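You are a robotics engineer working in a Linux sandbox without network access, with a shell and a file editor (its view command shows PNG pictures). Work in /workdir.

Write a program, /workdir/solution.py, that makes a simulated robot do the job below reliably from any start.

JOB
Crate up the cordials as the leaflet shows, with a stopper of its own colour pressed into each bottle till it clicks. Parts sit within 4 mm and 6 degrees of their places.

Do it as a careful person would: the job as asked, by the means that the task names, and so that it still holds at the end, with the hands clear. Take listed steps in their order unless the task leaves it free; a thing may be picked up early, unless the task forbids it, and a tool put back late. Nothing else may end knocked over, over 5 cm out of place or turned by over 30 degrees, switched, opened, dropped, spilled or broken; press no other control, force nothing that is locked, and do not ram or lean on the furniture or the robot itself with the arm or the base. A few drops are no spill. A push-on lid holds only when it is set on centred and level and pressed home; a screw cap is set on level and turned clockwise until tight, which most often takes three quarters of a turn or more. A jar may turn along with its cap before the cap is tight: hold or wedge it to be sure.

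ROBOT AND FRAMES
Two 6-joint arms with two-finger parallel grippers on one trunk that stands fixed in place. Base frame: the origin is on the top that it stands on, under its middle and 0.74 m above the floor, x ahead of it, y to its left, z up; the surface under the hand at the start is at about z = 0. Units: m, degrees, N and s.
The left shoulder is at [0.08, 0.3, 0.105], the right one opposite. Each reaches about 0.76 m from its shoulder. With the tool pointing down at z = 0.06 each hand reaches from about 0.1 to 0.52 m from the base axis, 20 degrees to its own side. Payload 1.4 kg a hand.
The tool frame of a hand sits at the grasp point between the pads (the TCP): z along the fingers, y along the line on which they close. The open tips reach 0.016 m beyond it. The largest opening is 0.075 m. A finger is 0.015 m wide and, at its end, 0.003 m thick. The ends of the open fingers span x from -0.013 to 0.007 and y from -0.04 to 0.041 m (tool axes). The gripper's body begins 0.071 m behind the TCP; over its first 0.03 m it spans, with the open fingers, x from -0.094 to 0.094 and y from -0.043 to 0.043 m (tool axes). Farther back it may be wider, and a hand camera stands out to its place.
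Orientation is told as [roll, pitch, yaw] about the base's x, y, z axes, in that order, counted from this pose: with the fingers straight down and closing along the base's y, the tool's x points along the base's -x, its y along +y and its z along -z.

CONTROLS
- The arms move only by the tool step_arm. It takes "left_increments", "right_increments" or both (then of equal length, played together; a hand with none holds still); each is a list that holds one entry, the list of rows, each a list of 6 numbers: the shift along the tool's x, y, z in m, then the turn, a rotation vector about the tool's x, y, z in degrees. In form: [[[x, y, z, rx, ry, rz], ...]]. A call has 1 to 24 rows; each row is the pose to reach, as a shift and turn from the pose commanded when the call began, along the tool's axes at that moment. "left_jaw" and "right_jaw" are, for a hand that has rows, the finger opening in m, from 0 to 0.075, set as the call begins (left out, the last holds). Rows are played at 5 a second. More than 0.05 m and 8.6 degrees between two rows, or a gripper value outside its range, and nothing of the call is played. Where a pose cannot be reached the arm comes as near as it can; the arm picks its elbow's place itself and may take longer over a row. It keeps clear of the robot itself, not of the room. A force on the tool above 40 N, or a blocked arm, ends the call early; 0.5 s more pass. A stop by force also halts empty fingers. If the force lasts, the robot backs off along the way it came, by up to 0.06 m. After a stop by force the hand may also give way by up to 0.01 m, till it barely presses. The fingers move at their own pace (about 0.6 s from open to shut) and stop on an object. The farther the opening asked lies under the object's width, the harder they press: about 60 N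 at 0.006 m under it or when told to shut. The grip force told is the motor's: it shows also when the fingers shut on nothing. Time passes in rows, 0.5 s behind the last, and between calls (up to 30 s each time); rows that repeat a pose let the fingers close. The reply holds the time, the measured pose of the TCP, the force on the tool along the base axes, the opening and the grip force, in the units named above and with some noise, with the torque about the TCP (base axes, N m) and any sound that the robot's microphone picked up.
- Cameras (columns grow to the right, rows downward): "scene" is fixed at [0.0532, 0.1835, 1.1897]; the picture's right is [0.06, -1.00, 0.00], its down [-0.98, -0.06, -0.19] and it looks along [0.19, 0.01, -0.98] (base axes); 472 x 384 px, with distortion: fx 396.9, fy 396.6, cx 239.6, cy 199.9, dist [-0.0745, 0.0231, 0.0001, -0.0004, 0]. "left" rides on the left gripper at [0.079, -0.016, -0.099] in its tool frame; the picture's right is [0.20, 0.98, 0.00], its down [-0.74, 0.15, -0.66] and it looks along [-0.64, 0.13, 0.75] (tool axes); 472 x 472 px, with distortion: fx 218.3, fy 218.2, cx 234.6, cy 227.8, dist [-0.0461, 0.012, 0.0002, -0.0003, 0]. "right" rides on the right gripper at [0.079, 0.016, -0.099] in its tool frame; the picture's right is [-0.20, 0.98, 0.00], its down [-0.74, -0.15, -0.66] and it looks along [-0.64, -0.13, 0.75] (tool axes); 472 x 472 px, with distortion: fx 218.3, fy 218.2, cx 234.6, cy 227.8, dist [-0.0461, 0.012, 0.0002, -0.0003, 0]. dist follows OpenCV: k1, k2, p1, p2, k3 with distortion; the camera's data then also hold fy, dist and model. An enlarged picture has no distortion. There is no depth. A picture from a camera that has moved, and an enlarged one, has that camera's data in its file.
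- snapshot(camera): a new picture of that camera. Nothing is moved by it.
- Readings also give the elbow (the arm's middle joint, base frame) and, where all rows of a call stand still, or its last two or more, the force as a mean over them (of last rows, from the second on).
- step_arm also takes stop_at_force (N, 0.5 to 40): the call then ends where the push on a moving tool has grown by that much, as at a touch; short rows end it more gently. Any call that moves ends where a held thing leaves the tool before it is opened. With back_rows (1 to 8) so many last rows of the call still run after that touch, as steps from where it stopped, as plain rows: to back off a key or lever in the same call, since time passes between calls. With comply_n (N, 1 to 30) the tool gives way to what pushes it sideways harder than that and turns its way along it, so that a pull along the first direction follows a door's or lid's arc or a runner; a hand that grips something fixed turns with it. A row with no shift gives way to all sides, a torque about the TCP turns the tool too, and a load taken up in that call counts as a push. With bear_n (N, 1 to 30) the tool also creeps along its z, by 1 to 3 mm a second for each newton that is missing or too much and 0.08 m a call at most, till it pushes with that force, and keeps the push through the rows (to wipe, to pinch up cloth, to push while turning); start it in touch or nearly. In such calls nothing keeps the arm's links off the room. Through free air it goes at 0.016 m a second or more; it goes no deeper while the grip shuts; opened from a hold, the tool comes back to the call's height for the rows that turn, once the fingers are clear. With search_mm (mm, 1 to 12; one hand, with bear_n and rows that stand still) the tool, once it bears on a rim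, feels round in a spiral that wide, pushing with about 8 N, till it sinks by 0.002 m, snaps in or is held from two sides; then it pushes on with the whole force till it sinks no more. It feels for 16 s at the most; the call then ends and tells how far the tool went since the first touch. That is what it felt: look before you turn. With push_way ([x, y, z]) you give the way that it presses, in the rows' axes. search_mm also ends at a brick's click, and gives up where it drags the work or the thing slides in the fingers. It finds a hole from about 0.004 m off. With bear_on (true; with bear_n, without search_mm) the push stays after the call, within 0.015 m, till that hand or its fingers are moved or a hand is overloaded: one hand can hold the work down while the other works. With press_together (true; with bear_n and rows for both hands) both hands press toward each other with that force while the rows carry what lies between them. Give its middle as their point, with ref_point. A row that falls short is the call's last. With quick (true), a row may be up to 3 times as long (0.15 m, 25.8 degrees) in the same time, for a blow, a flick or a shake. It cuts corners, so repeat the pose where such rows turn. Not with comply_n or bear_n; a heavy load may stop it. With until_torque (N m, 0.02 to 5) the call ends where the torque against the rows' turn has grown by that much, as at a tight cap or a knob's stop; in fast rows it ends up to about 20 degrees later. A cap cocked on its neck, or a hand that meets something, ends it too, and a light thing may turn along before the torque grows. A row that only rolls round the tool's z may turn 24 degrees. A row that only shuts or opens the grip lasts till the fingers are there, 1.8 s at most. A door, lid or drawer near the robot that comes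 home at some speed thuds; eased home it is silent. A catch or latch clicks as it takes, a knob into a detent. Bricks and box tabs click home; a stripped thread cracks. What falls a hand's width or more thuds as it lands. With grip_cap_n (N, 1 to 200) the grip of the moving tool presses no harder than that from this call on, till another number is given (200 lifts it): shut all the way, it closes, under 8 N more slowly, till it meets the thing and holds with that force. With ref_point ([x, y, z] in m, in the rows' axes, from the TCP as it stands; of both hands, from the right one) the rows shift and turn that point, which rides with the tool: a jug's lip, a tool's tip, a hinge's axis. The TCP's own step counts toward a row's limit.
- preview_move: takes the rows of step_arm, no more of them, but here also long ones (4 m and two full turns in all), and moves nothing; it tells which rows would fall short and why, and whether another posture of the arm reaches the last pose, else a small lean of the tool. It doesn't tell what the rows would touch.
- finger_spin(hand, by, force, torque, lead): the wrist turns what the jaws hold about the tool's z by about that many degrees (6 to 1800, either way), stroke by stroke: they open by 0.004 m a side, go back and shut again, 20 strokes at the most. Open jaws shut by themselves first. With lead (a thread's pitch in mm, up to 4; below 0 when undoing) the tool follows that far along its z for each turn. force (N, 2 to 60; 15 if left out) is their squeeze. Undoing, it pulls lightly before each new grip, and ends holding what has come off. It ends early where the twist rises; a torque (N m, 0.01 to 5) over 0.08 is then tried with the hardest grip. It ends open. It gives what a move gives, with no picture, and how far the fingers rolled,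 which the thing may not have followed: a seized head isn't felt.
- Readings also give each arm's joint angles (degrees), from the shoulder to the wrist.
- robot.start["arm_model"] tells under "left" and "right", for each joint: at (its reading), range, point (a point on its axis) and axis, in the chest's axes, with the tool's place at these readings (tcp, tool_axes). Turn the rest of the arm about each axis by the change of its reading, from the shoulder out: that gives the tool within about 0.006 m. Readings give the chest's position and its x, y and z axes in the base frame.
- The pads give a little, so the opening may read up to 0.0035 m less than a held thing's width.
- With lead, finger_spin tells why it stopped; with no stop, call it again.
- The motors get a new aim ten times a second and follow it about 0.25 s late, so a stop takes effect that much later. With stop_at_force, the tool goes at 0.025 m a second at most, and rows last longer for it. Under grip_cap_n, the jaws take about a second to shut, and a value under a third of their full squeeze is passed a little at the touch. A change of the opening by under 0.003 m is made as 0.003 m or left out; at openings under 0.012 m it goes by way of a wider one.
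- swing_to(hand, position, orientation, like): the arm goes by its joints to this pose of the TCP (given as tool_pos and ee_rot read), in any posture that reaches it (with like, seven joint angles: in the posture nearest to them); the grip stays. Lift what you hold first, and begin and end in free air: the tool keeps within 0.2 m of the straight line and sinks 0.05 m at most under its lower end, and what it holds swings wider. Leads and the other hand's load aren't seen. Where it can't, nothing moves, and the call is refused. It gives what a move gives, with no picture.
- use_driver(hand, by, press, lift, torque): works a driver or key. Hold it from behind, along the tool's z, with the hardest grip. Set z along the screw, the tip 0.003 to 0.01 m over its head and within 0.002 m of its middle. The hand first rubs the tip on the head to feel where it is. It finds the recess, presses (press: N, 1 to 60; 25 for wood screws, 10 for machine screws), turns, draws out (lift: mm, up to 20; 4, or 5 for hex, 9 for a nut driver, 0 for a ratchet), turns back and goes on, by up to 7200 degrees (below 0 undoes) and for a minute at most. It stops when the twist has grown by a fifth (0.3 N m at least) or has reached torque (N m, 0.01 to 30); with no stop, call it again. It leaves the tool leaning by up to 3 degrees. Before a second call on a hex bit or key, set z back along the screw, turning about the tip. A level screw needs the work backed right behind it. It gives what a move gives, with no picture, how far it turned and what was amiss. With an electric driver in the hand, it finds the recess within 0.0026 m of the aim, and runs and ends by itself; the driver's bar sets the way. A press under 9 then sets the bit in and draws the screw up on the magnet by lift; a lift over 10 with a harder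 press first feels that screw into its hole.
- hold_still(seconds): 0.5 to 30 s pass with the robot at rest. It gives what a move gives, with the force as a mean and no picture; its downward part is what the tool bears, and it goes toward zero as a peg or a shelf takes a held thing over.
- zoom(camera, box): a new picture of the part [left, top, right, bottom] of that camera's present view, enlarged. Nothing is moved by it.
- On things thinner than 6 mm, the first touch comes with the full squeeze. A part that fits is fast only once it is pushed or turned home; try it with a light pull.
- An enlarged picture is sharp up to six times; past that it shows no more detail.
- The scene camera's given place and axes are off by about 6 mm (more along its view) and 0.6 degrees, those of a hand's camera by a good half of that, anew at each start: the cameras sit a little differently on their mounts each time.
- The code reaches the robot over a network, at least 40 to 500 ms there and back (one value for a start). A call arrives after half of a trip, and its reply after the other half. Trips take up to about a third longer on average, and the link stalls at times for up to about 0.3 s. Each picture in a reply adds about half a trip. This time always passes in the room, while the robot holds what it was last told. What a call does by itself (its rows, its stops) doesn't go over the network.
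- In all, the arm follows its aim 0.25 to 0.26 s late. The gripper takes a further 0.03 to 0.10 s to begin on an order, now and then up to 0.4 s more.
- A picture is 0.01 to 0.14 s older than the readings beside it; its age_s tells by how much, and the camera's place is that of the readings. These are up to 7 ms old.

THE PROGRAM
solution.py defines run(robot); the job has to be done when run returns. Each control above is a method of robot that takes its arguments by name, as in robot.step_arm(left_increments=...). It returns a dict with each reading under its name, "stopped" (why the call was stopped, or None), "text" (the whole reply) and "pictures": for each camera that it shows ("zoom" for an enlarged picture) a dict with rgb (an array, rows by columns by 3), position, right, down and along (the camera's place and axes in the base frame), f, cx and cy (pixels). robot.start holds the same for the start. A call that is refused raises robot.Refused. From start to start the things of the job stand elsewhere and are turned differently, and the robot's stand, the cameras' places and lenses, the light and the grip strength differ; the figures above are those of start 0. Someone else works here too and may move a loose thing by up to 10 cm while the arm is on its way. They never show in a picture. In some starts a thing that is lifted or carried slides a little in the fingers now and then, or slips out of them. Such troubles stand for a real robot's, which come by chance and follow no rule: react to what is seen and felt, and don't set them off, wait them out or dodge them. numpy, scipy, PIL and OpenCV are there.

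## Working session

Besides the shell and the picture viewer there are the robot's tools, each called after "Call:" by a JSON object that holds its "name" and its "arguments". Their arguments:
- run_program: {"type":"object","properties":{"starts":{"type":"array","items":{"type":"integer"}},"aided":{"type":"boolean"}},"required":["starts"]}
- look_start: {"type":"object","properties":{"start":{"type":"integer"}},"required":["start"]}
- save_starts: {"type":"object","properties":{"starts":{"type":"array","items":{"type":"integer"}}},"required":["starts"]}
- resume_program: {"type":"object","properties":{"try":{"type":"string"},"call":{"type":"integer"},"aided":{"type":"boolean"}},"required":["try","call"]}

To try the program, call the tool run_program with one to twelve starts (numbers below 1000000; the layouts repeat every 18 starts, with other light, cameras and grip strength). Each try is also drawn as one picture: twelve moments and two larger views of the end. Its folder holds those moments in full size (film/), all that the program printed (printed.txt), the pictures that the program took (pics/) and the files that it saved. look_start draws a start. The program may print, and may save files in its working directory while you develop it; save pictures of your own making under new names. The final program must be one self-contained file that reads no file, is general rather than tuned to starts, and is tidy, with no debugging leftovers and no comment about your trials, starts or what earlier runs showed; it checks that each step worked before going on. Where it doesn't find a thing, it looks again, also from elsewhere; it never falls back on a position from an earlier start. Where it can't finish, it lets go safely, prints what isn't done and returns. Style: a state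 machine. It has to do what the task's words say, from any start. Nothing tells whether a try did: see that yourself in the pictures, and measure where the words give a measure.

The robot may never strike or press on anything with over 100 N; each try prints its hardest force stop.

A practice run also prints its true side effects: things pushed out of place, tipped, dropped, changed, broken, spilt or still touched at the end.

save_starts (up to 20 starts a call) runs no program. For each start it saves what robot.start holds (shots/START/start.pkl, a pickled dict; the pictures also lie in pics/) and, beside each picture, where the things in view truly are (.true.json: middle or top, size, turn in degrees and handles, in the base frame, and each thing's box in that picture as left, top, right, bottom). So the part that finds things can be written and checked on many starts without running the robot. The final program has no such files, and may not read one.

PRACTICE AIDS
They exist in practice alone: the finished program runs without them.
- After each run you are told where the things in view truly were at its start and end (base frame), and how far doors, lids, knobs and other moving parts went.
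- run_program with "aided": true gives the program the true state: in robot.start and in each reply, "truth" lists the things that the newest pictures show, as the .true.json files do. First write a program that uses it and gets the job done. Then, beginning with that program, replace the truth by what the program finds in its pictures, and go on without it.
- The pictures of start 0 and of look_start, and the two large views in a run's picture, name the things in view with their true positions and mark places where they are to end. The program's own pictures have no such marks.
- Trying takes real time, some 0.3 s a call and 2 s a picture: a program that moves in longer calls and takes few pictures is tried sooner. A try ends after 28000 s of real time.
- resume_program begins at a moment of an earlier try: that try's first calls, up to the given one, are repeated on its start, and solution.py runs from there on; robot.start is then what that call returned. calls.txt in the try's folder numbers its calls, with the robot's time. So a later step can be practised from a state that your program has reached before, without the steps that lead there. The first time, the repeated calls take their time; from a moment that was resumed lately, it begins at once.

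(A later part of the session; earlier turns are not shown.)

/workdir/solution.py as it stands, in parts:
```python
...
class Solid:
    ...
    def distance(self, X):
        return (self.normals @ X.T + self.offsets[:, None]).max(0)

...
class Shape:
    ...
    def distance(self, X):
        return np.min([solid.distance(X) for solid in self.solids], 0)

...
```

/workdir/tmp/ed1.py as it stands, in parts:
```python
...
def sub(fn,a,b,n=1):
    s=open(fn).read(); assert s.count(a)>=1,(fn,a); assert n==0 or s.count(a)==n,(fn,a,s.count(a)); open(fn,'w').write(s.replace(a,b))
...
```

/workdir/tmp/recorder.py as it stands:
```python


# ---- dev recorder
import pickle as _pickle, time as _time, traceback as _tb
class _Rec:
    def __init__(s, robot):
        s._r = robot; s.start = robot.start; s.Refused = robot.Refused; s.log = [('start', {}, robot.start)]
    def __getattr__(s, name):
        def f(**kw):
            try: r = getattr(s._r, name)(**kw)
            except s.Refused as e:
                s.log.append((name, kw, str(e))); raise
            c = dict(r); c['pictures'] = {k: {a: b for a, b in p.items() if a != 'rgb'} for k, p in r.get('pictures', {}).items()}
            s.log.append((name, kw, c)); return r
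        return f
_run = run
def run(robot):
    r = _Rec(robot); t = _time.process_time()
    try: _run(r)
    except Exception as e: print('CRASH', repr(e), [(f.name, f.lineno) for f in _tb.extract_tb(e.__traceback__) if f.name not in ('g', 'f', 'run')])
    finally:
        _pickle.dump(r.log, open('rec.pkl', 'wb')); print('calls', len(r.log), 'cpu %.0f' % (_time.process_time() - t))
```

```bash
cd /workdir; cat src/survey.py; cat src/vision.py
```

```text
from rig import *

# ---------------------------------------------------------------- finding things in a view

TABLE = np.array([[0.0, 0.8], [-0.72, 0.72]])
TABLE_POINTS = corners(np.arange(0.06, 0.77, 0.03), np.arange(-0.66, 0.67, 0.03), [0.0])


def stitched(tiles):
    """One view from enlarged parts of the same camera's picture."""
    focal = tiles[0].focal[0]
    low = np.min([-tile.centre * focal / tile.focal for tile in tiles], 0)
    high = np.max([(tile.size - 1 - tile.centre) * focal / tile.focal for tile in tiles], 0)
    width, height = (high - low).astype(int)
    rgb = np.zeros((height, width, 3), np.uint8)
    for tile in tiles:
        scale = focal / tile.focal[0]
        shift = np.c_[scale * np.eye(2), -tile.centre * scale - low]
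        cv2.warpAffine(tile.rgb, shift, (width, height), rgb, cv2.INTER_LINEAR, cv2.BORDER_TRANSPARENT)
    return View({"rgb": rgb, "f": focal, "cx": -low[0], "cy": -low[1]}, tiles[0].camera)


class Cover:
    """The pixels of a view that show neither the robot nor a thing that was struck out."""

    def __init__(self, view, balls):
        self.view, self.back = view, inv(view.camera()[0])
        self.open = view.rgb.any(2).astype(np.uint8)
        Y = apply(self.back, balls[:, :3])
        for uv, y, radius in zip(view.project(Y), Y, balls[:, 3]):
            if y[2] > max(radius, 0.4 * norm(y)):
                size = view.focal[0] * (radius + 0.004) * norm(y) / y[2] ** 2
                cv2.circle(self.open, (int(uv[0]), int(uv[1])), int(size), 0, -1)

    def strike(self, thing, grown=0.004):
        for solid in thing.shape.solids:
            Y = apply(self.back @ thing.pose, solid.corners + grown * unit(solid.corners - solid.corners.mean(0)))
            Y = Y[Y[:, 2] > 0.02]
            if len(Y) > 2:
                uv = np.clip(self.view.project(Y), -5000, 5000).astype(np.int32)
                cv2.fillConvexPoly(self.open, cv2.convexHull(uv), 0)

    def at(self, image, uv):
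        u, v = np.moveaxis(np.clip(uv + 0.5, 0, self.view.size - 1).astype(int), -1, 0)
        return image[v, u]

    def sample(self, image, uv):
        """Values of an image at the pixels uv; zero where these are covered or outside."""
        return self.at(image, uv) * self.at(self.open, uv) * self.view.shows(uv)


class Paints(Cover):
    """Finds bottles and stoppers by their colours, which are told against that of the table's wood."""

    def __init__(self, view, rig):
        super().__init__(view, rig.balls())
        log = cv2.GaussianBlur(np.log(view.rgb.astype(np.float32) + 10), (0, 0), 0.8)
        Y = apply(self.back, TABLE_POINTS)
        uv = view.project(Y[Y[:, 2] > 0.05])
        uv = uv[self.sample(self.open, uv) > 0].astype(int)
        wood = np.r_[rig.woods.get(view.camera, np.zeros((0, 3))), log[uv[:, 1], uv[:, 0]]][:6000]
        rig.woods[view.camera] = wood
        red, green, blue = np.moveaxis(log - np.float32(np.median(wood if len(wood) else log[0], 0)), -1, 0)
        yellow = (green - blue) - 1.3 * (red - green)
        reddish = np.minimum(-yellow - 0.42, red - green) + 0.35 * np.maximum(red, 0)
        dark, purple = -0.53 - red + 0.7 * (blue - green), blue - 1.7 * red - 0.6
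        white = np.minimum(np.minimum(blue - red - 0.22, red + 0.7), 0.35 - np.abs(yellow))
        tests = {"apple bottle": [yellow - 0.3], "apple stopper": [yellow - 0.3],
                 "plum bottle": [reddish, dark], "plum stopper": [reddish, dark, purple + 0.1],
                 "rhubarb bottle": [reddish, 0.12 - dark], "white": [white],
                 "rhubarb stopper": [reddish, np.maximum(0.12 - dark, 0), 0.1 - purple]}
        self.maps = {name: np.clip(np.maximum(np.min(values, 0), np.minimum(white, 0)) / 0.1, -1, 1)
                     for name, values in tests.items()}

    def judge(self, thing, poses):
        """For each pose: the area of the thing's paint that the view bears out, and the area that should show."""
        patches, M = thing.shape.patches, self.back @ poses
        Y = apply(M, patches[:, :3])
        normals = patches[:, 3:6] @ np.swapaxes(M[:, :3, :3], 1, 2)
        areas = np.maximum(-(normals * unit(Y)).sum(-1), 0) * (Y[..., 2] > 0.03) + 1e-12
        uv, colour, whole = self.view.project(Y), self.maps[thing.name], areas.sum(1)
        values = np.where(patches[:, 6] > 0, self.sample(self.maps["white"], uv), self.sample(colour, uv))
        middle = np.einsum("np,npi->ni", areas, uv) / whole[:, None]
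        scatter = np.einsum("np,npi,npj->nij", areas / whole[:, None], uv - middle[:, None], uv - middle[:, None])
        ring = circle(3.2, 0, np.arange(12) * np.pi / 6)[:, :2]
        halo = middle[:, None] + ring @ np.swapaxes(np.linalg.cholesky(scatter + 0.1 * np.eye(2)), 1, 2)
        spill = np.maximum(2 * self.sample(colour, halo), self.sample(self.maps["white"], halo) / 2).clip(0).mean(1)
        return (areas * values).sum(1) - spill * whole, whole

    def agreement(self, thing, things, balls):
        """The share of a thing's paint that is in sight, and how far that part matches, from -1 to 1."""
        patches, eye = thing.shape.patches, inv(self.back)[:3, 3]
        X = apply(thing.pose, patches[:, :3])
        normals = patches[:, 3:6] @ thing.pose[:3, :3].T
        areas = np.maximum((normals * unit(eye - X)).sum(1), 0)
        uv = self.view.project(apply(self.back, X))
        others = [other for other in things if other is not thing]
        seen = areas * ~hidden(eye, X, others, balls) * self.view.clear(apply(self.back, X))
        values = np.where(patches[:, 6] > 0, *(self.at(self.maps[paint], uv) for paint in ("white", thing.name)))
        lit = seen * (0.4 + np.maximum(normals[:, 2], 0))
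        return seen.sum() / areas.sum(), lit @ values / (lit.sum() + 1e-12)

    def search(self, thing, rest, rng):
        """The best pose for a thing that rests in this way, with the two areas for it."""
        v, u = np.nonzero((self.maps[thing.name] > 0.5) & (self.open > 0))
        count, lying = 900, rest[2, 2] ** 2 < 0.99
        if len(u) < 12:
            return None
        pick, eye = rng.integers(len(u), size=count), inv(self.back)[:3, 3]
        rays, yaws = self.view.rays(np.c_[u[pick], v[pick]]), rng.uniform(-np.pi, np.pi, count) * lying
        points = apply(rest, rng.choice(thing.shape.patches[thing.shape.patches[:, 6] == 0, :3], count))
        points = (turn(2, yaws)[:, :3, :3] @ points[..., None])[..., 0]
        places = eye + rays * ((points[:, 2] - eye[2]) / np.minimum(rays[:, 2], -1e-3))[:, None] - points
        tries = np.c_[places[:, :2], yaws]
        for size in thing.shape.radius * np.array([0.3, 0.15, 0.08, 0.04, 0]):
            tries = tries[((tries[:, :2] > TABLE[:, 0]) & (tries[:, :2] < TABLE[:, 1])).all(1)]
            if not len(tries):
                return None
            shown, whole = self.judge(thing, flat_pose(*tries.T) @ rest)
            order = np.argsort(-shown)[:25]
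            best, areas = tries[order], (shown[order[0]], whole[order[0]])
            noise = rng.normal(size=(200, 3)) * size * [1, 1, 2 * lying / thing.shape.radius]
            tries = np.r_[best, best[(len(best) * rng.random(200) ** 2).astype(int)] + noise]
        return (flat_pose(*best[0]) @ rest, *areas)


class Marks:
    """Finds a wooden thing or the leaflet by its level edges, on a map of the table for each height."""
    CELL, BINS, BORDER = 0.003, 24, 0.24

    def __init__(self, paints):
        self.paints, self.view, self.levels, self.channels = paints, paints.view, {}, {}
        self.axes = [np.arange(low - self.BORDER + 1.75 * self.CELL, high + self.BORDER + 0.01, 4 * self.CELL)
                     for low, high in TABLE]

    def pixels(self, z):
        """Where each place of a map of half cells lies in the view, and whether it can be seen."""
        Y = apply(self.paints.back, np.stack(np.broadcast_arrays(self.axes[0][:, None], self.axes[1], z), -1))
        uv = np.where(Y[..., 2:] > 0.05, self.view.project(Y), -1e4).astype(np.float32)
        uv = cv2.resize(uv, None, fx=8, fy=8)
        return uv, cv2.erode(cv2.remap(self.paints.open, uv, None, cv2.INTER_NEAREST), np.ones((5, 5)))

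    def level(self, z, change):
        if (z, change) not in self.levels:
            uv, seen = self.pixels(z)
            image = cv2.remap(self.view.log @ np.float32(change), uv, None, cv2.INTER_LINEAR)
            image = cv2.GaussianBlur(image, (0, 0), 0.7) - cv2.GaussianBlur(image, (0, 0), 3)
            self.levels[z, change] = (*np.gradient(image), seen)
        return self.levels[z, change]

    def paper(self, z):
        if z not in self.channels:
            uv, seen = self.pixels(z)
            white = cv2.blur(cv2.remap(self.paints.maps["white"], uv, None, cv2.INTER_NEAREST), (13, 13))
            self.channels[z] = np.where(seen, np.clip(white + 0.7, 0, 1), np.float32(0.3))[::2, ::2].copy()
        return self.channels[z]

    def channel(self, z, change, way):
        """How well each place shows an edge that faces this way."""
        if not any(change):
            return np.maximum(*(self.channel(z, tuple(LIGHTER), (way + k) % self.BINS) for k in (0, self.BINS // 2)))
        if (z, change, way) not in self.channels:
            (gx, gy, seen), angle = self.level(z, change), 2 * np.pi * way / self.BINS
            c, s = np.float32([np.cos(angle), np.sin(angle)])
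            slope = np.maximum(gx * c + gy * s - 1.5 * np.abs(gy * c - gx * s), 0)
            merit = np.where(seen, cv2.dilate(slope / (slope + 0.03), np.ones((3, 3))), np.float32(0.2))
            self.channels[z, change, way] = merit[::2, ::2].copy()
        return self.channels[z, change, way]

    def search(self, marks, count=4):
        """The best few poses for a set of edge samples."""
        found, pad = [], round(self.BORDER / self.CELL)
        rows, columns = ((TABLE[:, 1] - TABLE[:, 0]) / self.CELL).astype(int) - 1
        step = 0.006 / norm(marks[:, :2]).max()
        for yaw in np.arange(-np.pi, np.pi, step):
            T, total = turn(2, yaw), np.zeros((rows, columns), np.float32)
            cells = np.round(apply(T, marks[:, :3])[:, :2] / self.CELL).astype(int) + pad
            across = apply(T, np.where(marks[:, 9:].any(1)[:, None], marks[:, 6:9], np.cross(UP, marks[:, 3:6])))
            ways = np.round(np.arctan2(across[:, 1], across[:, 0]) * self.BINS / 2 / np.pi).astype(int) % self.BINS
            for (i, j), way, mark in zip(cells, ways, marks):
                z = round(mark[2], 3)
                merit = self.channel(z, tuple(mark[9:]), way) if mark[3:6].any() else self.paper(z)
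                total += merit[i:i + rows, j:j + columns]
            cell = np.unravel_index(total.argmax(), total.shape)
            found.append((total[cell] / len(marks), flat_pose(*(TABLE[:, 0] + self.CELL * np.array(cell)), yaw)))
        best = []
        for merit, T in sorted(found, key=lambda entry: -entry[0]):
            if all(np.abs(T - other).max() > 0.2 or norm((T - other)[:3, 3]) > 0.02 for _, other in best):
                best.append((merit, T))
        return best[:count]


class Survey:
    """The things of the job, and the search for those whose places are not known."""

    def __init__(self, rig):
        self.rig, belief = rig, rig.belief
        self.furniture = [Thing(belief, shape.__name__.lower(), shape()) for shape in (Leaflet, Crate, Rack, Block)]
        self.leaflet, self.crate, self.rack = self.furniture[:3]
        self.dividers = [Thing(belief, "long divider", Divider(0.171, (-Crate.row, Crate.row), True))]
        self.dividers += [Thing(belief, "short divider", Divider(0.112, (0,), False)) for _ in range(2)]
        for divider, y in zip(self.dividers, (Rack.pitch, 0, -Rack.pitch)):
            divider.put(pose((0, y, Rack.floor)), spread([0.002, 0.0005, 0.0002], np.radians([1, 0.1, 0.3])), self.rack)
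        self.bottles = [Thing(belief, "bottle", Bottle(flavour), flavour) for flavour in HUES for _ in range(2)]
        self.stoppers = [Thing(belief, "stopper", Stopper(flavour), flavour) for flavour in HUES for _ in range(2)]
        rig.things = self.furniture + self.dividers + self.bottles + self.stoppers
        self.chances = np.exp(-norm(TABLE_POINTS - [0.35, 0, 0]) ** 4 / 0.6 ** 4)
        self.unproven, self.refuted, self.losses = set(), [], []

    def loose(self):
        """The things that the job still needs and that stand on the table by themselves."""
        racked = any(divider.bearer is self.rack for divider in self.dividers)
        things = [self.crate] + [self.rack] * racked + self.bottles + self.stoppers
        return [thing for thing in things if thing.bearer is None]

    def missing(self):
        return [thing for thing in self.loose() if not thing.found]

    def lose(self, thing):
        """Gives up the belief in a thing's pose. It is likeliest to be found near where it was."""
        self.chances += np.exp(-norm(TABLE_POINTS - thing.middle * [1, 1, 0]) ** 2 / 0.15 ** 2) + 0.05
        self.refuted += [(thing.name, thing.middle)] * (thing in self.unproven)
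        self.losses.append((thing.name, thing.middle))
        self.unproven.discard(thing)
        thing.put(thing.pose, 0)
        thing.found = False

    def often_lost(self, thing):
        """Whether a thing was more than once lost from where it is, only to be found there again."""
        return sum(name == thing.name and norm(place - thing.middle) < 0.025 for name, place in self.losses) > 1

    def family(self, thing):
        """A thing and all that rides on it."""
        return [other for other in self.rig.things if other.found and other.rides_on(thing)]

    def whole_scene(self):
        """The scene camera's view of the table, put together from enlarged parts."""
        lens = self.rig.lenses["scene"]
        middles = [lens.size * (u, v) for u in (0.2, 0.5, 0.8) for v in (0.2, 0.5, 0.8)]
        uv = lens.pixels(TABLE_POINTS)
        return stitched([self.rig.picture("scene", middle, 0.2 * lens.size[0]) for middle in middles
                         if (np.abs(uv - middle) < 0.17 * lens.size).all(1).any()])

    @staticmethod
    def suppose(thing, T, scale):
        """Takes a thing to be at a pose, with so much of the usual doubt."""
        thing.put(T, spread([0, 0, 0.0001], np.radians([0.05, 0.05, 0])), thing.bearer)
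        thing.loosen(scale)

    def trial(self, thing, T, scale, views):
        """Fits a guess to some views and takes it back. Returns the trust in each sample, and the fitted pose."""
        saved, found = self.rig.belief.save(), thing.found
        self.suppose(thing, T, scale)
        trust = [outline.trust for view in views for outline in self.rig.fit(view, self.family(thing)).values()]
        T, thing.found = thing.pose, found
        self.rig.belief.restore(saved)
        return np.concatenate(trust + [[0]]), T

    @staticmethod
    def likenesses(thing):
        """Other poses in which a bottle or stopper on the table would look much the same from afar."""
< truncated lines 262-281 >
... of the hand that holds it."""
        ray = unit(thing.middle - thing.bearer.camera()[0][:3, 3])
        return [pose(ray * depth) @ thing.pose for depth in np.linspace(-0.0125, 0.0125, 10)]

    def accept(self, thing, T, view):
        """Takes a guess, which tells nothing about the camera that it was made with."""
        covariance = self.rig.belief.covariance.copy()
        self.suppose(thing, T, 0.4)
        self.rig.fit(view, self.family(thing))
        self.rig.belief.covariance = covariance
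        self.suppose(thing, thing.pose, 1)
        thing.place.loosen(spread([0.04, 0.04, 0], 0), inv(thing.pose) @ pose(thing.middle))
        self.rig.fit(view, self.family(thing), search=False)
        self.unproven.add(thing)

    def vacant(self, thing, T):
        """Whether nothing known stands where the thing's middle would be, and it was not lost from just there."""
        middle = apply(T, UP * thing.shape.height / 2)[None]
        if any(name == thing.name and norm(place - middle[0]) < 0.012 for name, place in self.refuted):
            return False
        return all(other.shape.distance(apply(inv(other.pose), middle))[0] > 0 and norm(other.middle - middle[0]) > 0.02
                   for other in self.rig.known() if other is not thing)

    def find_furniture(self, thing, paints):
        edges = thing.shape.marks(0.02)
        for divider in self.dividers:
            if divider.bearer is thing:
                M = divider.place.value
                edges += [np.c_[apply(M, e[:, :3]), e[:, 3:6] @ M[:3, :3].T, e[:, 6:9] @ M[:3, :3].T, e[:, 9:]]
                          for e in divider.shape.marks(0.015)[::2]]
        edges = np.concatenate(edges)
        edges[:, 2] = np.round(edges[:, 2] / 0.002) * 0.002
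        guesses = [T for merit, T in Marks(paints).search(edges) if merit > 0.6 and self.vacant(thing, T)]
        trials = [(self.trial(thing, T, 0.4, [paints.view])[0], T) for T in guesses]
        trials = [(trust.sum(), T) for trust, T in trials if trust.sum() > 25 and trust.mean() > 0.5]
        if trials:
            self.accept(thing, max(trials, key=lambda trial: trial[0])[1], paints.view)

    def guesses(self, thing, paints):
        """Poses in which the thing may rest, each with how much its paint and its edges speak for it."""
        for T, shown, whole in filter(None, [paints.search(thing, rest, self.rig.rng) for rest in thing.shape.rests]):
            if shown > 0.25 * whole and self.vacant(thing, T):
                fallen, support = T[2, 2] < 0.9, self.trial(thing, T, 0.4, [paints.view])[0].mean()
                yield shown * (1 - 0.15 * fallen) * np.clip(shown / whole + 3 * support - 1.3 - 0.3 * fallen, 0, 0.5), T

    def find_painted(self, things, paints):
        """Finds missing bottles or stoppers, the most telling first."""
        best = {}
        while True:
            wanted = {thing.flavour: thing for thing in things if not thing.found}
            for flavour in sorted(wanted.keys() - best.keys()):
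                guesses = self.guesses(wanted[flavour], paints)
                best[flavour] = max(guesses, key=lambda guess: guess[0], default=(0, None))
            flavour = max(wanted, key=lambda name: best[name][0], default=None)
            if flavour is None or not best[flavour][0]:
                return
            thing, T = wanted[flavour], best.pop(flavour)[1]
            if self.vacant(thing, T):
                self.accept(thing, T, paints.view)
                paints.strike(thing)

    def search(self, paints):
        """Looks for all that is missing in a view."""
        for thing in self.furniture:
            if not thing.found:
                self.find_furniture(thing, paints)
        for thing in self.rig.known():
            if thing.flavour or thing is self.leaflet:
                paints.strike(thing)
        for things in (self.bottles, self.stoppers):
            self.find_painted(things, paints)
        Y = apply(paints.back, TABLE_POINTS)
        seen = (Y[:, 2] > 0.05) & (paints.sample(paints.open, paints.view.project(Y)) > 0)
        self.chances[seen] *= 0.4
from belief import *

# ---------------------------------------------------------------- fitting the belief to a picture


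class View:
    """A picture, with the function that gives its camera's pose."""

    def __init__(self, picture, camera):
        self.rgb, self.camera = picture["rgb"], camera
        self.focal = np.array([picture["f"], picture.get("fy", picture["f"])])
        self.centre = np.array([picture["cx"], picture["cy"]])
        self.bulge = picture["dist"][:2] if picture.get("dist") is not None else (0, 0)
        self.size = np.array(self.rgb.shape[1::-1])

    @cached_property
    def log(self):
        return np.log(self.rgb.astype(np.float32) + 20)

    @cached_property
    def black(self):
        """Where the picture shows the robot's own black parts."""
        red, green, blue = np.moveaxis(cv2.blur(self.rgb, (3, 3)), -1, 0)
        return cv2.erode(np.uint8((green < 75) & (green > 0.75 * red) & (blue > 0.9 * red)), np.ones((5, 5)))

    def clear(self, Y, border=0):
        """Which points in the camera's frame are in the picture, and not behind black parts of the robot."""
        uv = self.project(Y)
        u, v = np.clip(uv + 0.5, 0, self.size - 1).astype(int).T
        return (Y[:, 2] > 0.025) & self.shows(uv, border) & (self.rgb is None or self.black[v, u] == 0)

    def project(self, Y):
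        """Pixels of points in the camera's frame."""
        xy = Y[..., :2] / np.maximum(Y[..., 2:], 1e-3)
        r2 = np.minimum((xy ** 2).sum(-1, keepdims=True), 3)
        return xy * (1 + self.bulge[0] * r2 + self.bulge[1] * r2 * r2) * self.focal + self.centre

    def pixels(self, X):
        return self.project(apply(inv(self.camera()[0]), X))

    def rays(self, uv):
        """Directions in the base frame through these pixels."""
        xy = bent = (uv - self.centre) / self.focal
        for _ in range(4):
            r2 = (xy ** 2).sum(-1, keepdims=True)
            xy = bent / (1 + self.bulge[0] * r2 + self.bulge[1] * r2 * r2)
        return np.c_[xy, np.ones(len(xy))] @ self.camera()[0][:3, :3].T

    def shows(self, uv, border=0):
        return ((uv >= border) & (uv <= self.size - 1 - border)).all(-1)


def behind_balls(eye, X, balls):
    """Which points are hidden from the eye by any of the balls (x, y, z, radius)."""
    centres, radii = balls[:, :3] - eye, balls[:, 3]
    apart = norm(centres) > radii + 0.005
    centres, radii = centres[apart], radii[apart]
    depth = norm(X - eye)
    along = np.clip(unit(X - eye) @ centres.T, 0, depth[:, None])
    gaps = (centres ** 2).sum(1) - 2 * along * (unit(X - eye) @ centres.T) + along ** 2
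    return (gaps < radii ** 2).any(1)


def hidden(eye, X, things, balls, owner=None):
    covered = behind_balls(eye, X, balls)
    rays = unit(X - eye)
    for thing in things:
        to_middle = thing.middle - eye
        near = ~covered & (to_middle @ to_middle - (rays @ to_middle) ** 2 < (thing.shape.radius + 0.005) ** 2)
        if near.any():
            back = inv(thing.pose)
            margin = -0.0007 if thing is owner else 0.001
            covered[near] = thing.shape.hides(apply(back, eye), apply(back, X[near]), margin)
    return covered


class Outline:
    """The samples of one thing's edges that a view should show."""
    SPACING = 8

    def __init__(self, view, thing, things, balls):
        self.view, self.thing = view, thing
        C, T = view.camera()[0], thing.pose
        self.scale = view.focal[0] / max(norm(thing.middle - C[:3, 3]), 0.05)
        edges = thing.shape.edges(apply(inv(T), C[:3, 3]), self.SPACING / self.scale)
        self.samples = np.concatenate(edges + [np.zeros((0, 12))])
        self.edge = np.repeat(np.arange(len(edges)), [len(e) for e in edges])
        X = apply(T, self.samples[:, :3])
        seen = view.clear(apply(inv(C), X), 5)
        if seen.any():
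            seen[seen] = ~hidden(C[:3, 3], X[seen], things, balls, thing)
        self.samples, self.edge = self.samples[seen], self.edge[seen]

    def linearise(self, C, camera_jacobian):
        """Finds pixels and normals, and how they shift with the thing's own small motion against the camera."""
        T, jacobian = self.thing.frame()
        self.from_errors = adjoint(inv(T)) @ (jacobian - camera_jacobian)
        M, X = inv(C) @ T, self.samples[:, :3]
        Y = apply(M, X)
        self.uv = self.view.project(Y)
        G = (self.view.project(Y[:, None] + 1e-5 * M[:3, :3].T) - self.uv[:, None]) / 1e-5
        tangent = unit(np.einsum("nji,nj->ni", G, self.samples[:, 3:6]))
        self.normal = np.c_[-tangent[:, 1], tangent[:, 0]]
        g = np.einsum("nji,ni->nj", G, self.normal)
        flip = np.where((g * self.samples[:, 6:9]).sum(1) < 0, -1, 1)[:, None]
        self.normal, g = self.normal * flip, g * flip
        self.slopes, self.ray = np.c_[g, np.cross(X, g)], np.r_[X.mean(0) - inv(M)[:3, 3], 0, 0, 0]

    def strengths(self, reach):
        """How well the picture shows each sample's edge at every half pixel along its normal."""
        offsets, beside = np.arange(-reach - 5, reach + 5.1, 0.5), np.array([-2.5, -0.8, 0.8, 2.5])
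        tangent = self.normal[:, ::-1] * [1, -1]
        uv = self.uv[:, None, None] + offsets[:, None, None] * self.normal[:, None, None]
        uv = (uv + beside[:, None] * tangent[:, None, None]).astype(np.float32).reshape(len(self.uv), -1, 2)
        colour = cv2.remap(self.view.log, uv, None, cv2.INTER_LINEAR, borderMode=cv2.BORDER_REPLICATE)
        colour = colour.reshape(len(uv), len(offsets), len(beside), 3).mean(2)
        fine = 2 * ndimage.gaussian_filter1d(colour, 1.6, axis=1, order=1)
        sharp = fine - 2 * ndimage.gaussian_filter1d(colour.mean(2, keepdims=True), 6, axis=1, order=1)
        change = self.samples[:, None, 9:]
        signed = np.minimum((fine * change).sum(-1), (sharp * change).sum(-1))
        unsigned = 0.7 * norm(sharp) * ((fine * sharp).sum(-1) > 0)
        return np.where(change.any(-1), np.maximum(signed, 0), unsigned)[:, 10:-10]

    def match(self, window):
        """Finds the edge near each sample: its offset in pixels and how far it can be trusted."""
        strength, window = self.strengths(5), window * (1 + 0.00025 * min(self.scale, 5000))
        offsets = np.arange(-4.5, 4.6, 0.5)
        before, at, after = strength[:, :-2], strength[:, 1:-1], strength[:, 2:]
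        merit = np.sqrt(at) * np.exp(-0.5 * (offsets / window) ** 2) * ((at > before) & (at >= after))
        pick = np.arange(len(at)), merit.argmax(1)
        a, b, c = before[pick], at[pick] * (merit[pick] > 0), after[pick]
        self.offset = offsets[pick[1]] + np.clip(0.25 * (a - c) / np.minimum(a - 2 * b + c, -1e-9), -0.25, 0.25)
        self.trust = b * b / (b * b + 0.02 ** 2) / (1 + (self.offset / window) ** 2) ** 2

    def information(self):
        """Normal equations of the matches. The samples of one edge share a bias, so they count for less."""
        shared = 0.25 ** 2 + (0.00012 * self.scale) ** 2
        weight = self.trust / (0.35 ** 2 + shared * np.bincount(self.edge, self.trust)[self.edge])
        H, g = self.slopes.T @ (self.slopes * weight[:, None]), self.slopes.T @ (weight * self.offset)
        doubt = self.ray * self.thing.shape.size_doubt
        discount = np.eye(6) - np.outer(H @ doubt, doubt) / (1 + doubt @ H @ doubt)
        return discount @ H, discount @ g

    @property
    def support(self):
        return self.trust.mean() if len(self.edge) else 0.0


def stacked(outlines, view):
    C, jacobian = view.camera()
    for outline in outlines:
        outline.linearise(C, jacobian)
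    return np.concatenate([outline.from_errors for outline in outlines])


def coarse_change(belief, view, outlines, rng):
    """Searches the likely errors for those that bring the most samples on to edges."""
    A = stacked(outlines, view)
    variances, axes = np.linalg.eigh(A @ belief.covariance @ A.T)
    sigmas = np.sqrt(np.maximum(variances, 1e-14))
    shifts = np.concatenate([o.slopes @ (axes * sigmas)[6 * k:6 * k + 6] for k, o in enumerate(outlines)])
    effects, ways = np.linalg.eigh(shifts.T @ shifts / len(shifts))
    ways = ways[:, effects > 0.4 ** 2][:, -9:]
    if not ways.size:
        return np.zeros(Belief.SIZE)
    shifts = shifts @ ways
    extent, count = np.sqrt((shifts ** 2).sum(1).mean()), ways.shape[1]
    reach = int(np.clip(3.5 * extent, 6, 70))
    strength = np.concatenate([o.strengths(reach) for o in outlines])
    strength = strength / (strength + 0.05)
    rows = np.arange(len(shifts)) * strength.shape[1]
    tries = np.r_[np.zeros((1, count)), rng.normal(size=(min(2500, int(300 * extent) + 200), count)) * 1.2]
    for blur in [b for b in (8, 5.6, 4, 2.8, 2, 1.4, 1, 0.7) if b < max(extent * 0.6, 1.1)]:
        soft = ndimage.gaussian_filter1d(strength, 2 * blur, axis=1, mode="constant").ravel()
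        places = np.clip(((tries @ shifts.T + reach) * 2 + 0.5).astype(int), 0, strength.shape[1] - 1)
        best = tries[np.argsort(0.001 * (tries ** 2).sum(1) - soft[places + rows].mean(1))[:40]]
        scatter = np.linalg.cholesky(np.linalg.inv(2 * np.eye(count) + 4 * shifts.T @ shifts / len(rows) / blur ** 2))
        tries = np.r_[best, best[(40 * rng.random(500) ** 2).astype(int)] + rng.normal(size=(500, count)) @ scatter.T]
    return belief.covariance @ A.T @ (axes / sigmas) @ ways @ best[0]


def fit_view(belief, view, wanted, things, balls, rng, search=True):
    """Corrects the belief so that the wanted things match the view. Returns their outlines, with their support."""
    def outlines_now():
        covering = balls()
        return [o for o in (Outline(view, t, things, covering) for t in wanted) if len(o.edge) >= 6]

    before, change = belief.values(), np.zeros(Belief.SIZE)
    outlines = outlines_now()
    if outlines and search:
        change = coarse_change(belief, view, outlines, rng)
        belief.shift(before, change)
        outlines = outlines_now()
    used, gain = outlines, None
    for window in (2, 1.5, 1.2, 1) if outlines else ():
        stacked(outlines, view)
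        for outline in outlines:
            outline.match(window)
        used = [o for o in outlines if o.support > (0.25 if window < 1.3 else 0.1)]
        if not used:
            break
        A = np.concatenate([o.from_errors for o in used])
        H, g = np.zeros((len(A), len(A))), np.zeros(len(A))
        for k, outline in enumerate(used):
            H[6 * k:6 * k + 6, 6 * k:6 * k + 6], g[6 * k:6 * k + 6] = outline.information()
        PA = belief.covariance @ A.T
        gain = np.linalg.solve((np.eye(len(A)) + H @ A @ PA).T, PA.T).T
        change = gain @ (g + H @ A @ change)
        belief.shift(before, change)
    if used:
        covariance = belief.covariance - gain @ H @ PA.T
        belief.covariance = (covariance + covariance.T) / 2
    else:
        belief.shift(before, np.zeros(Belief.SIZE))
    return outlines
```

```bash
cd /workdir; sed -n 255,285p src/survey.py; cat tmp/trace.py | head -80; cat build.py
```

```text
        T, thing.found = thing.pose, found
        self.rig.belief.restore(saved)
        return np.concatenate(trust + [[0]]), T

    @staticmethod
    def likenesses(thing):
        """Other poses in which a bottle or stopper on the table would look much the same from afar."""
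        shape, T = thing.shape, thing.pose
        if thing.bearer or thing.kind != "stopper" and T[2, 2] > 0.9:
            return []
        if thing.kind == "bottle":
            return [pose(apply(T, UP * 0.0695)) @ turn(2, np.pi) @ pose(-apply(T, UP * 0.0695)) @ T]
        head, yaws = UP * 0.022, np.arctan2(T[1, 2], T[0, 2]) + np.arange(12) * np.pi / 6
        poses = [turn(2, yaw) @ rest for rest in shape.rests for yaw in (yaws if abs(rest[2, 2]) < 0.9 else [0])]
        return [pose((apply(T, head) - apply(M, head)) * [1, 1, 0]) @ M for M in poses]

    @staticmethod
    def slides(thing):
        """Poses of a held thing after it has slid down between the pads."""
        across = thing.bearer.pose[:3, 1]
        aside = np.cross(across, UP)
        return [pose(np.cross(across, aside) * down + aside * side) @ thing.pose
                for down in (0.009, 0.018, 0.027) for side in (-0.01, 0, 0.01)]

    @staticmethod
    def depths(thing):
        """Poses of a held thing that look much the same to the camera of the hand that holds it."""
        ray = unit(thing.middle - thing.bearer.camera()[0][:3, 3])
        return [pose(ray * depth) @ thing.pose for depth in np.linspace(-0.0125, 0.0125, 10)]

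    def accept(self, thing, T, view):


# ---- dev trace
import functools as _ft, pickle as _pk, os as _os
np.set_printoptions(precision=1, suppress=True, linewidth=220)
_log = open('log.txt', 'w'); _S = {'t': 0, 'truth': [], 'job': None, 'n': 0, 'pic': 0, 'seen': {}, 'stop': None}; _marks = []; _verd = []
def note(*a): print('%4d %4.0fs' % (_S['n'], _S['t']), *a, file=_log, flush=True)
_FL = dict(purple='plum', yellow='apple', pink='rhubarb', plum='plum', apple='apple', rhubarb='rhubarb')
def _tname(x):
    n = x['name'].split(); return n[-1] if n[-1] in ('crate', 'rack', 'block', 'leaflet') else x['name'] if n[-1] == 'divider' else _FL.get(n[0], '') + ' ' + n[-1]
def _near(t):
    xs = [x for x in _S['truth'] if _tname(x) == t.name]
    return min(xs, key=lambda x: norm(x['centre'] - t.middle)) if xs and t.known else None
def _err(t):
    x = _near(t); return '' if x is None else 'err%s tilt %.1f/%.0f' % ((t.middle - x['centre']) * 1e3, tilt_of(t.pose) / DEG, x.get('tilt', -1))
def _wrap(cls, name, after):
    f = getattr(cls, name)
    @_ft.wraps(f)
    def g(self, *a, **k):
        r = f(self, *a, **k); after(self, r, *a, **k); return r
    setattr(cls, name, g)
def _cam(rig, view): return next(n for n, l in rig.lenses.items() if l.camera == view.camera)
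def _call(rig, r, name, **k):
    _S['n'] += 1; _S['t'] = r.get('time_s', _S['t']); _S['pic'] += len(r.get('pictures', {})); _S['force'] = {h: r.get(h + '_ft_force') for h in HANDS}
    if r.get('pictures') and 'truth' in r:
        _S['truth'] = r['truth']['things'] if isinstance(r['truth'], dict) else r['truth']
        for x in _S['truth']:
            old = _S['seen'].setdefault(x['name'], []); c = np.array(x['centre']); held = any(a.load and a.load.name == _tname(x) for a in rig.arms.values()) or _S['job'].leg and _S['job'].leg.thing.name == _tname(x) and _S['state'] in ('verify', 'release')
            if all(norm(c - o) > 0.007 for o in old):
                if _S['t'] > 100 and not held: note('TRUTH NEW', x['name'], c * 1e3, x.get('yaw'), x.get('tilt'))
                old.append(c)
    if r.get('stopped'): note('STOPPED', r['stopped'][:150])
    for l in r['text'].splitlines():
        if any(w in l for w in ('sound', 'click', 'thud', 'heard', 'reach')): note('TEXT', l[:150])
_wrap(Rig, 'call', _call)
def _fit(rig, r, view, wanted=None, search=True):
    j = _S['job']; cam = _cam(rig, view)
    if wanted: return
    _marks.append((_S['n'], cam, {t.name + str(k): (o.uv, o.trust) for k, (t, o) in enumerate(r.items()) if hasattr(o, 'trust')}))
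    if j.leg and view.focal[0] not in (rig.lenses[cam].focal[0],):
        ts = [j.leg.thing] + ([j.leg.target.bearer] if j.leg.target.bearer and j.leg.arm.load else [])
        s = ' | '.join('%s n%d s%.2f %s' % (t.kind, len(r[t].edge), r[t].support, _err(t)) for t in ts if t in r)
        if j.leg.arm.load: s += ' miss %s' % (j.leg.arm.miss(j.setting_pose(), j.key_points()).mean(0) * 1e3)
        note('  fit', cam, s)
    else: note('  fit', cam, ' '.join('%.2f' % o.support for o in r.values()))
_wrap(Rig, 'fit', _fit)
def _verdict(l, r, thing, outlines, paints):
    o = outlines.get(thing); x = _near(thing); a = paints.agreement(thing, l.rig.known(), l.rig.balls()) if thing.flavour else (0, 0)
    _verd.append(dict(n=_S['n'], state=_S['state'], cam=_cam(l.rig, paints.view), f=paints.view.focal[0], name=thing.name, v=r, seen=a[0], match=a[1], ne=len(o.edge) if o else 0, sup=o.support if o else 0, err=None if x is None else thing.middle - x['centre'], tilt=(tilt_of(thing.pose) / DEG, x and x.get('tilt')), bearer=type(thing.bearer).__name__, pos=thing.middle))
    if r < 0: note('  NEG', thing.name, _cam(l.rig, paints.view), 'seen %.2f match %.2f' % a, 'n%d s%.2f' % (_verd[-1]['ne'], _verd[-1]['sup']), _err(thing))
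_wrap(Lookout, 'verdict', _verdict)
_wrap(Lookout, 'better_pose', lambda l, r, t, *a: r is not None and note('  BETTER', t.name, untwist(inv(t.pose) @ r) * np.repeat([1e3, 1 / DEG], 3), _err(t)))
_wrap(Survey, 'accept', lambda s, r, t, T, view: note('  FOUND', t.name, _cam(s.rig, view), t.middle * 1e3, _err(t)))
_wrap(Survey, 'lose', lambda s, r, t: note('  LOST', t.name, t.middle * 1e3))
def _glide(arm, r, T, *a, **k):
    j = _S['job']; P = j.key_points() if arm.load else np.zeros((1, 3))
    note('    glide', arm.hand[0], 'miss', arm.miss(T, P).mean(0) * 1e3, 'h %.1f' % (j.height() * 1e3) if arm.load else '', 'push %.1f' % arm.push, 'F', np.round(_S['force'][arm.hand]), 'jaw %.1f' % (arm.jaw * 1e3), 'tilt %.1f' % (norm(rotvec((inv(T) @ arm.pose)[:3, :3])) / DEG))
_wrap(Drive, 'glide', _glide)
_wrap(Pilot, 'go', lambda p, r, arm, q, *a, **k: note('   go', arm.hand, (q / DEG).round(), 'miss', arm.miss(forward(arm.foot.value, q), np.zeros((1, 3)))[0] * 1e3))
def _state(name):
    f = getattr(Job, name)
    @_ft.wraps(f)
    def g(self, *a):
        _S['job'] = self; l = self.leg; _S['state'] = name
        note(name.upper(), *([l.thing.name, l.thing.middle * 1e3, l.arm.hand, 'lean %.0f' % (np.arctan2(l.hold.tool[0, 2], -l.hold.tool[2, 2]) / DEG), l.hold.point * 1e3, 'price %.1f' % l.price, 'to', l.target.pose[:3, 3] * 1e3] if name == 'approach' else []))
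        if name == 'choose' and not self.legs:
            for t in self.rig.things: note('  THING', t.name, t.middle * 1e3 if t.known else 'MISSING', _err(t), 'unproven' * (t in self.survey.unproven))
            for a_ in self.rig.arms.values(): note('   zero', a_.zero.value / DEG, 'mount', untwist(inv(a_.nominal_mount) @ a_.mount.value) * np.repeat([1e3, 1 / DEG], 3), 'sd', np.sqrt(np.diag(self.rig.belief.covariance)[a_.mount.rows][:3]) * 1e3)
        if name in ('choose', 'recover', 'search'):
            robot, self.rig.robot = self.rig.robot, None; _os.makedirs('ck', exist_ok=True)
            try: _pk.dump((name, _dump(self)), open('ck/%04d.pkl' % _S['n'], 'wb'))
            except Exception as e: note('ck failed', repr(e))
            self.rig.robot = robot
        if _S['stop'] and _S['stop'](self, name): return None
        try: return f(self, *a)
        except Trouble as e: note('TROUBLE', e); raise
    setattr(Job, name, g)
class _P(_pk.Pickler):
    def persistent_id(s, o): return o.__name__ if isinstance(o, type) and globals().get(o.__name__) is o and o.__module__ == Job.__module__ else None
class _U(_pk.Unpickler):
import sys,re
mods=sys.argv[1].split(',') if len(sys.argv)>1 and sys.argv[1] else None
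order='geom kin shapes belief vision space rig survey look plan job'.split()
files=[f'src/{m}.py' for m in (mods or order)]+sys.argv[2:]
out=''
for f in files:
    s=open(f).read()
    s=re.sub(r'^from (%s) import \*\n+'%'|'.join(order),'',s,flags=re.M)
    out+=('\n\n' if out else '')+s.strip('\n')+'\n'
open('solution.py','w').write(out); print(len(out.splitlines()),'lines')
```

```bash
cd /workdir; ./lg 024_start81 775 920 | grep -v "fit \|glide" | head -90
```

```text
 775 SEARCH
 785 FOUND apple stopper scene [189. 17.5 14.5] 
 786 BETTER apple stopper [ 2.9 -10.6 29.1 -3.8 178.2 1.2] 
 812 CHOOSE
 812 APPROACH apple stopper [191.9 8.9 14.2] left lean -135 [ 0. 0. 14.] price 15.3 to [149.8 500.6 21.5]
 813 go right [ 28. 5. 1. -70. 45. 48.] miss [-1.2 1. 0.1]
 814 go left [-56. -13. 40. -62. -27. -35.] miss [-0.8 -0.3 0.4]
 817 go left [-57. -10. 47. -72. -27. -35.] miss [-0.3 -0.2 -0. ]
 817 REACH
 822 BETTER apple stopper [ 0.1 -1.2 0.3 -4.2 -0.8 -2.9] 
 824 GRASP
 825 LIFT
 827 TRUTH NEW cordial crate [363. 199. 37.] -85.0 0
 827 TRUTH NEW long divider [363. 198. 51.] 95.0 0
 827 TRUTH NEW short divider [365. 169. 51.] -175.0 0
 827 TRUTH NEW short divider [360. 227. 51.] -175.0 0
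 827 TRUTH NEW plum cordial bottle [340. 137. 91.] 97.0 0
 827 TRUTH NEW apple cordial bottle [335. 194. 91.] -140.0 0
 827 TRUTH NEW rhubarb cordial bottle [398. 143. 91.] 101.0 0
 827 TRUTH NEW rhubarb cordial bottle [327. 255. 91.] 12.0 0
 827 TRUTH NEW apple cordial bottle [392. 201. 91.] -23.0 0
 827 TRUTH NEW plum cordial bottle [388. 259. 91.] 75.0 0
 827 TRUTH NEW purple stopper [388. 259. 174.] 94.0 0
 827 TRUTH NEW pink stopper [327. 255. 174.] 174.0 0
 827 TRUTH NEW pink stopper [398. 143. 174.] 129.0 0
 827 TRUTH NEW purple stopper [340. 137. 174.] -105.0 0
 829 CARRY
 834 go left [ 80. 16. 21. -14. -12. 29.] miss [-2.3 -1.1 -0.9]
 834 ALIGN
 838 BETTER apple stopper [ 2.1 -0.1 -0.7 -1. -10.2 0.1] err[ 7.8 4. -1.1] tilt 104.9/114
 844 LOWER
 851 RELEASE
 854 VERIFY
 856 BETTER apple stopper [-14.6 -1.2 1. 60.2 5. 169.1] err[9.2 1.6 4.8] tilt 102.5/63
 856 CHOOSE
 856 APPROACH apple stopper [144. 494.8 12.9] left lean 36 [ 0. 0. 27.] price 3.0 to [340.1 197.1 158.1]
 859 go left [ 30. -33. 25. -4. 26. -102.] miss [-0.7 -1.4 -1.1]
 862 go left [ 31. -29. 59. -34. 26. -103.] miss [ 0.9 -0.5 1.4]
 862 REACH
 868 GRASP
 869 LIFT
 873 CARRY
 876 go left [-17. -15. 9. -28. -11. -15.] miss [ 1. -0.4 -1.2]
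 876 ALIGN
 880 BETTER apple stopper [-0.3 -0. 0.1 -0.1 1.6 0. ] err[ 5.9 3.4 -0.6] tilt 1.0/3
 887 LOWER
 893 PRESS
 894 TEXT heard: snap
 894 RELEASE
 897 VERIFY
 900 CHOOSE
 900 INSPECT
 901 go left [ 15. -15. -25. -15. 0. 0.] miss [ 1.2 -0.8 -0.1]
 902 go right [-15. -15. -25. -15. 0. 0.] miss [0.9 1.9 0.2]
 903 REPORT
```

```bash
cd /workdir; cat > tmp/e60.py <<'E'
from ed1 import sub
sub('src/vision.py', '''        """Normal equations of the matches. The samples of one edge share a bias, so they count for less."""
''', '''        """Normal equations of the matches.

        The samples of one edge share a bias, so they count for less; so does what the size tells of the distance.
        """
''')
E
./py tmp/e60.py; ./py build.py; awk 'length>120' solution.py; ./py tmp/unused.py; cp solution.py tmp/final_025.py; cp -r src src_025; ./py build.py "" tmp/trace.py tmp/recorder.py; df -h /workdir | tail -1; free -m
```

```text
2674 lines
never read: {}
marks 337 {'step'}
edges 341 {'eye'}
edges 451 {'eye'}
2793 lines
/dev/vda        252G  2.6G   79G   4% /
               total        used        free      shared  buff/cache   available
Mem:            3984         309        3753          13          90        3675
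Swap:              0           0           0
```

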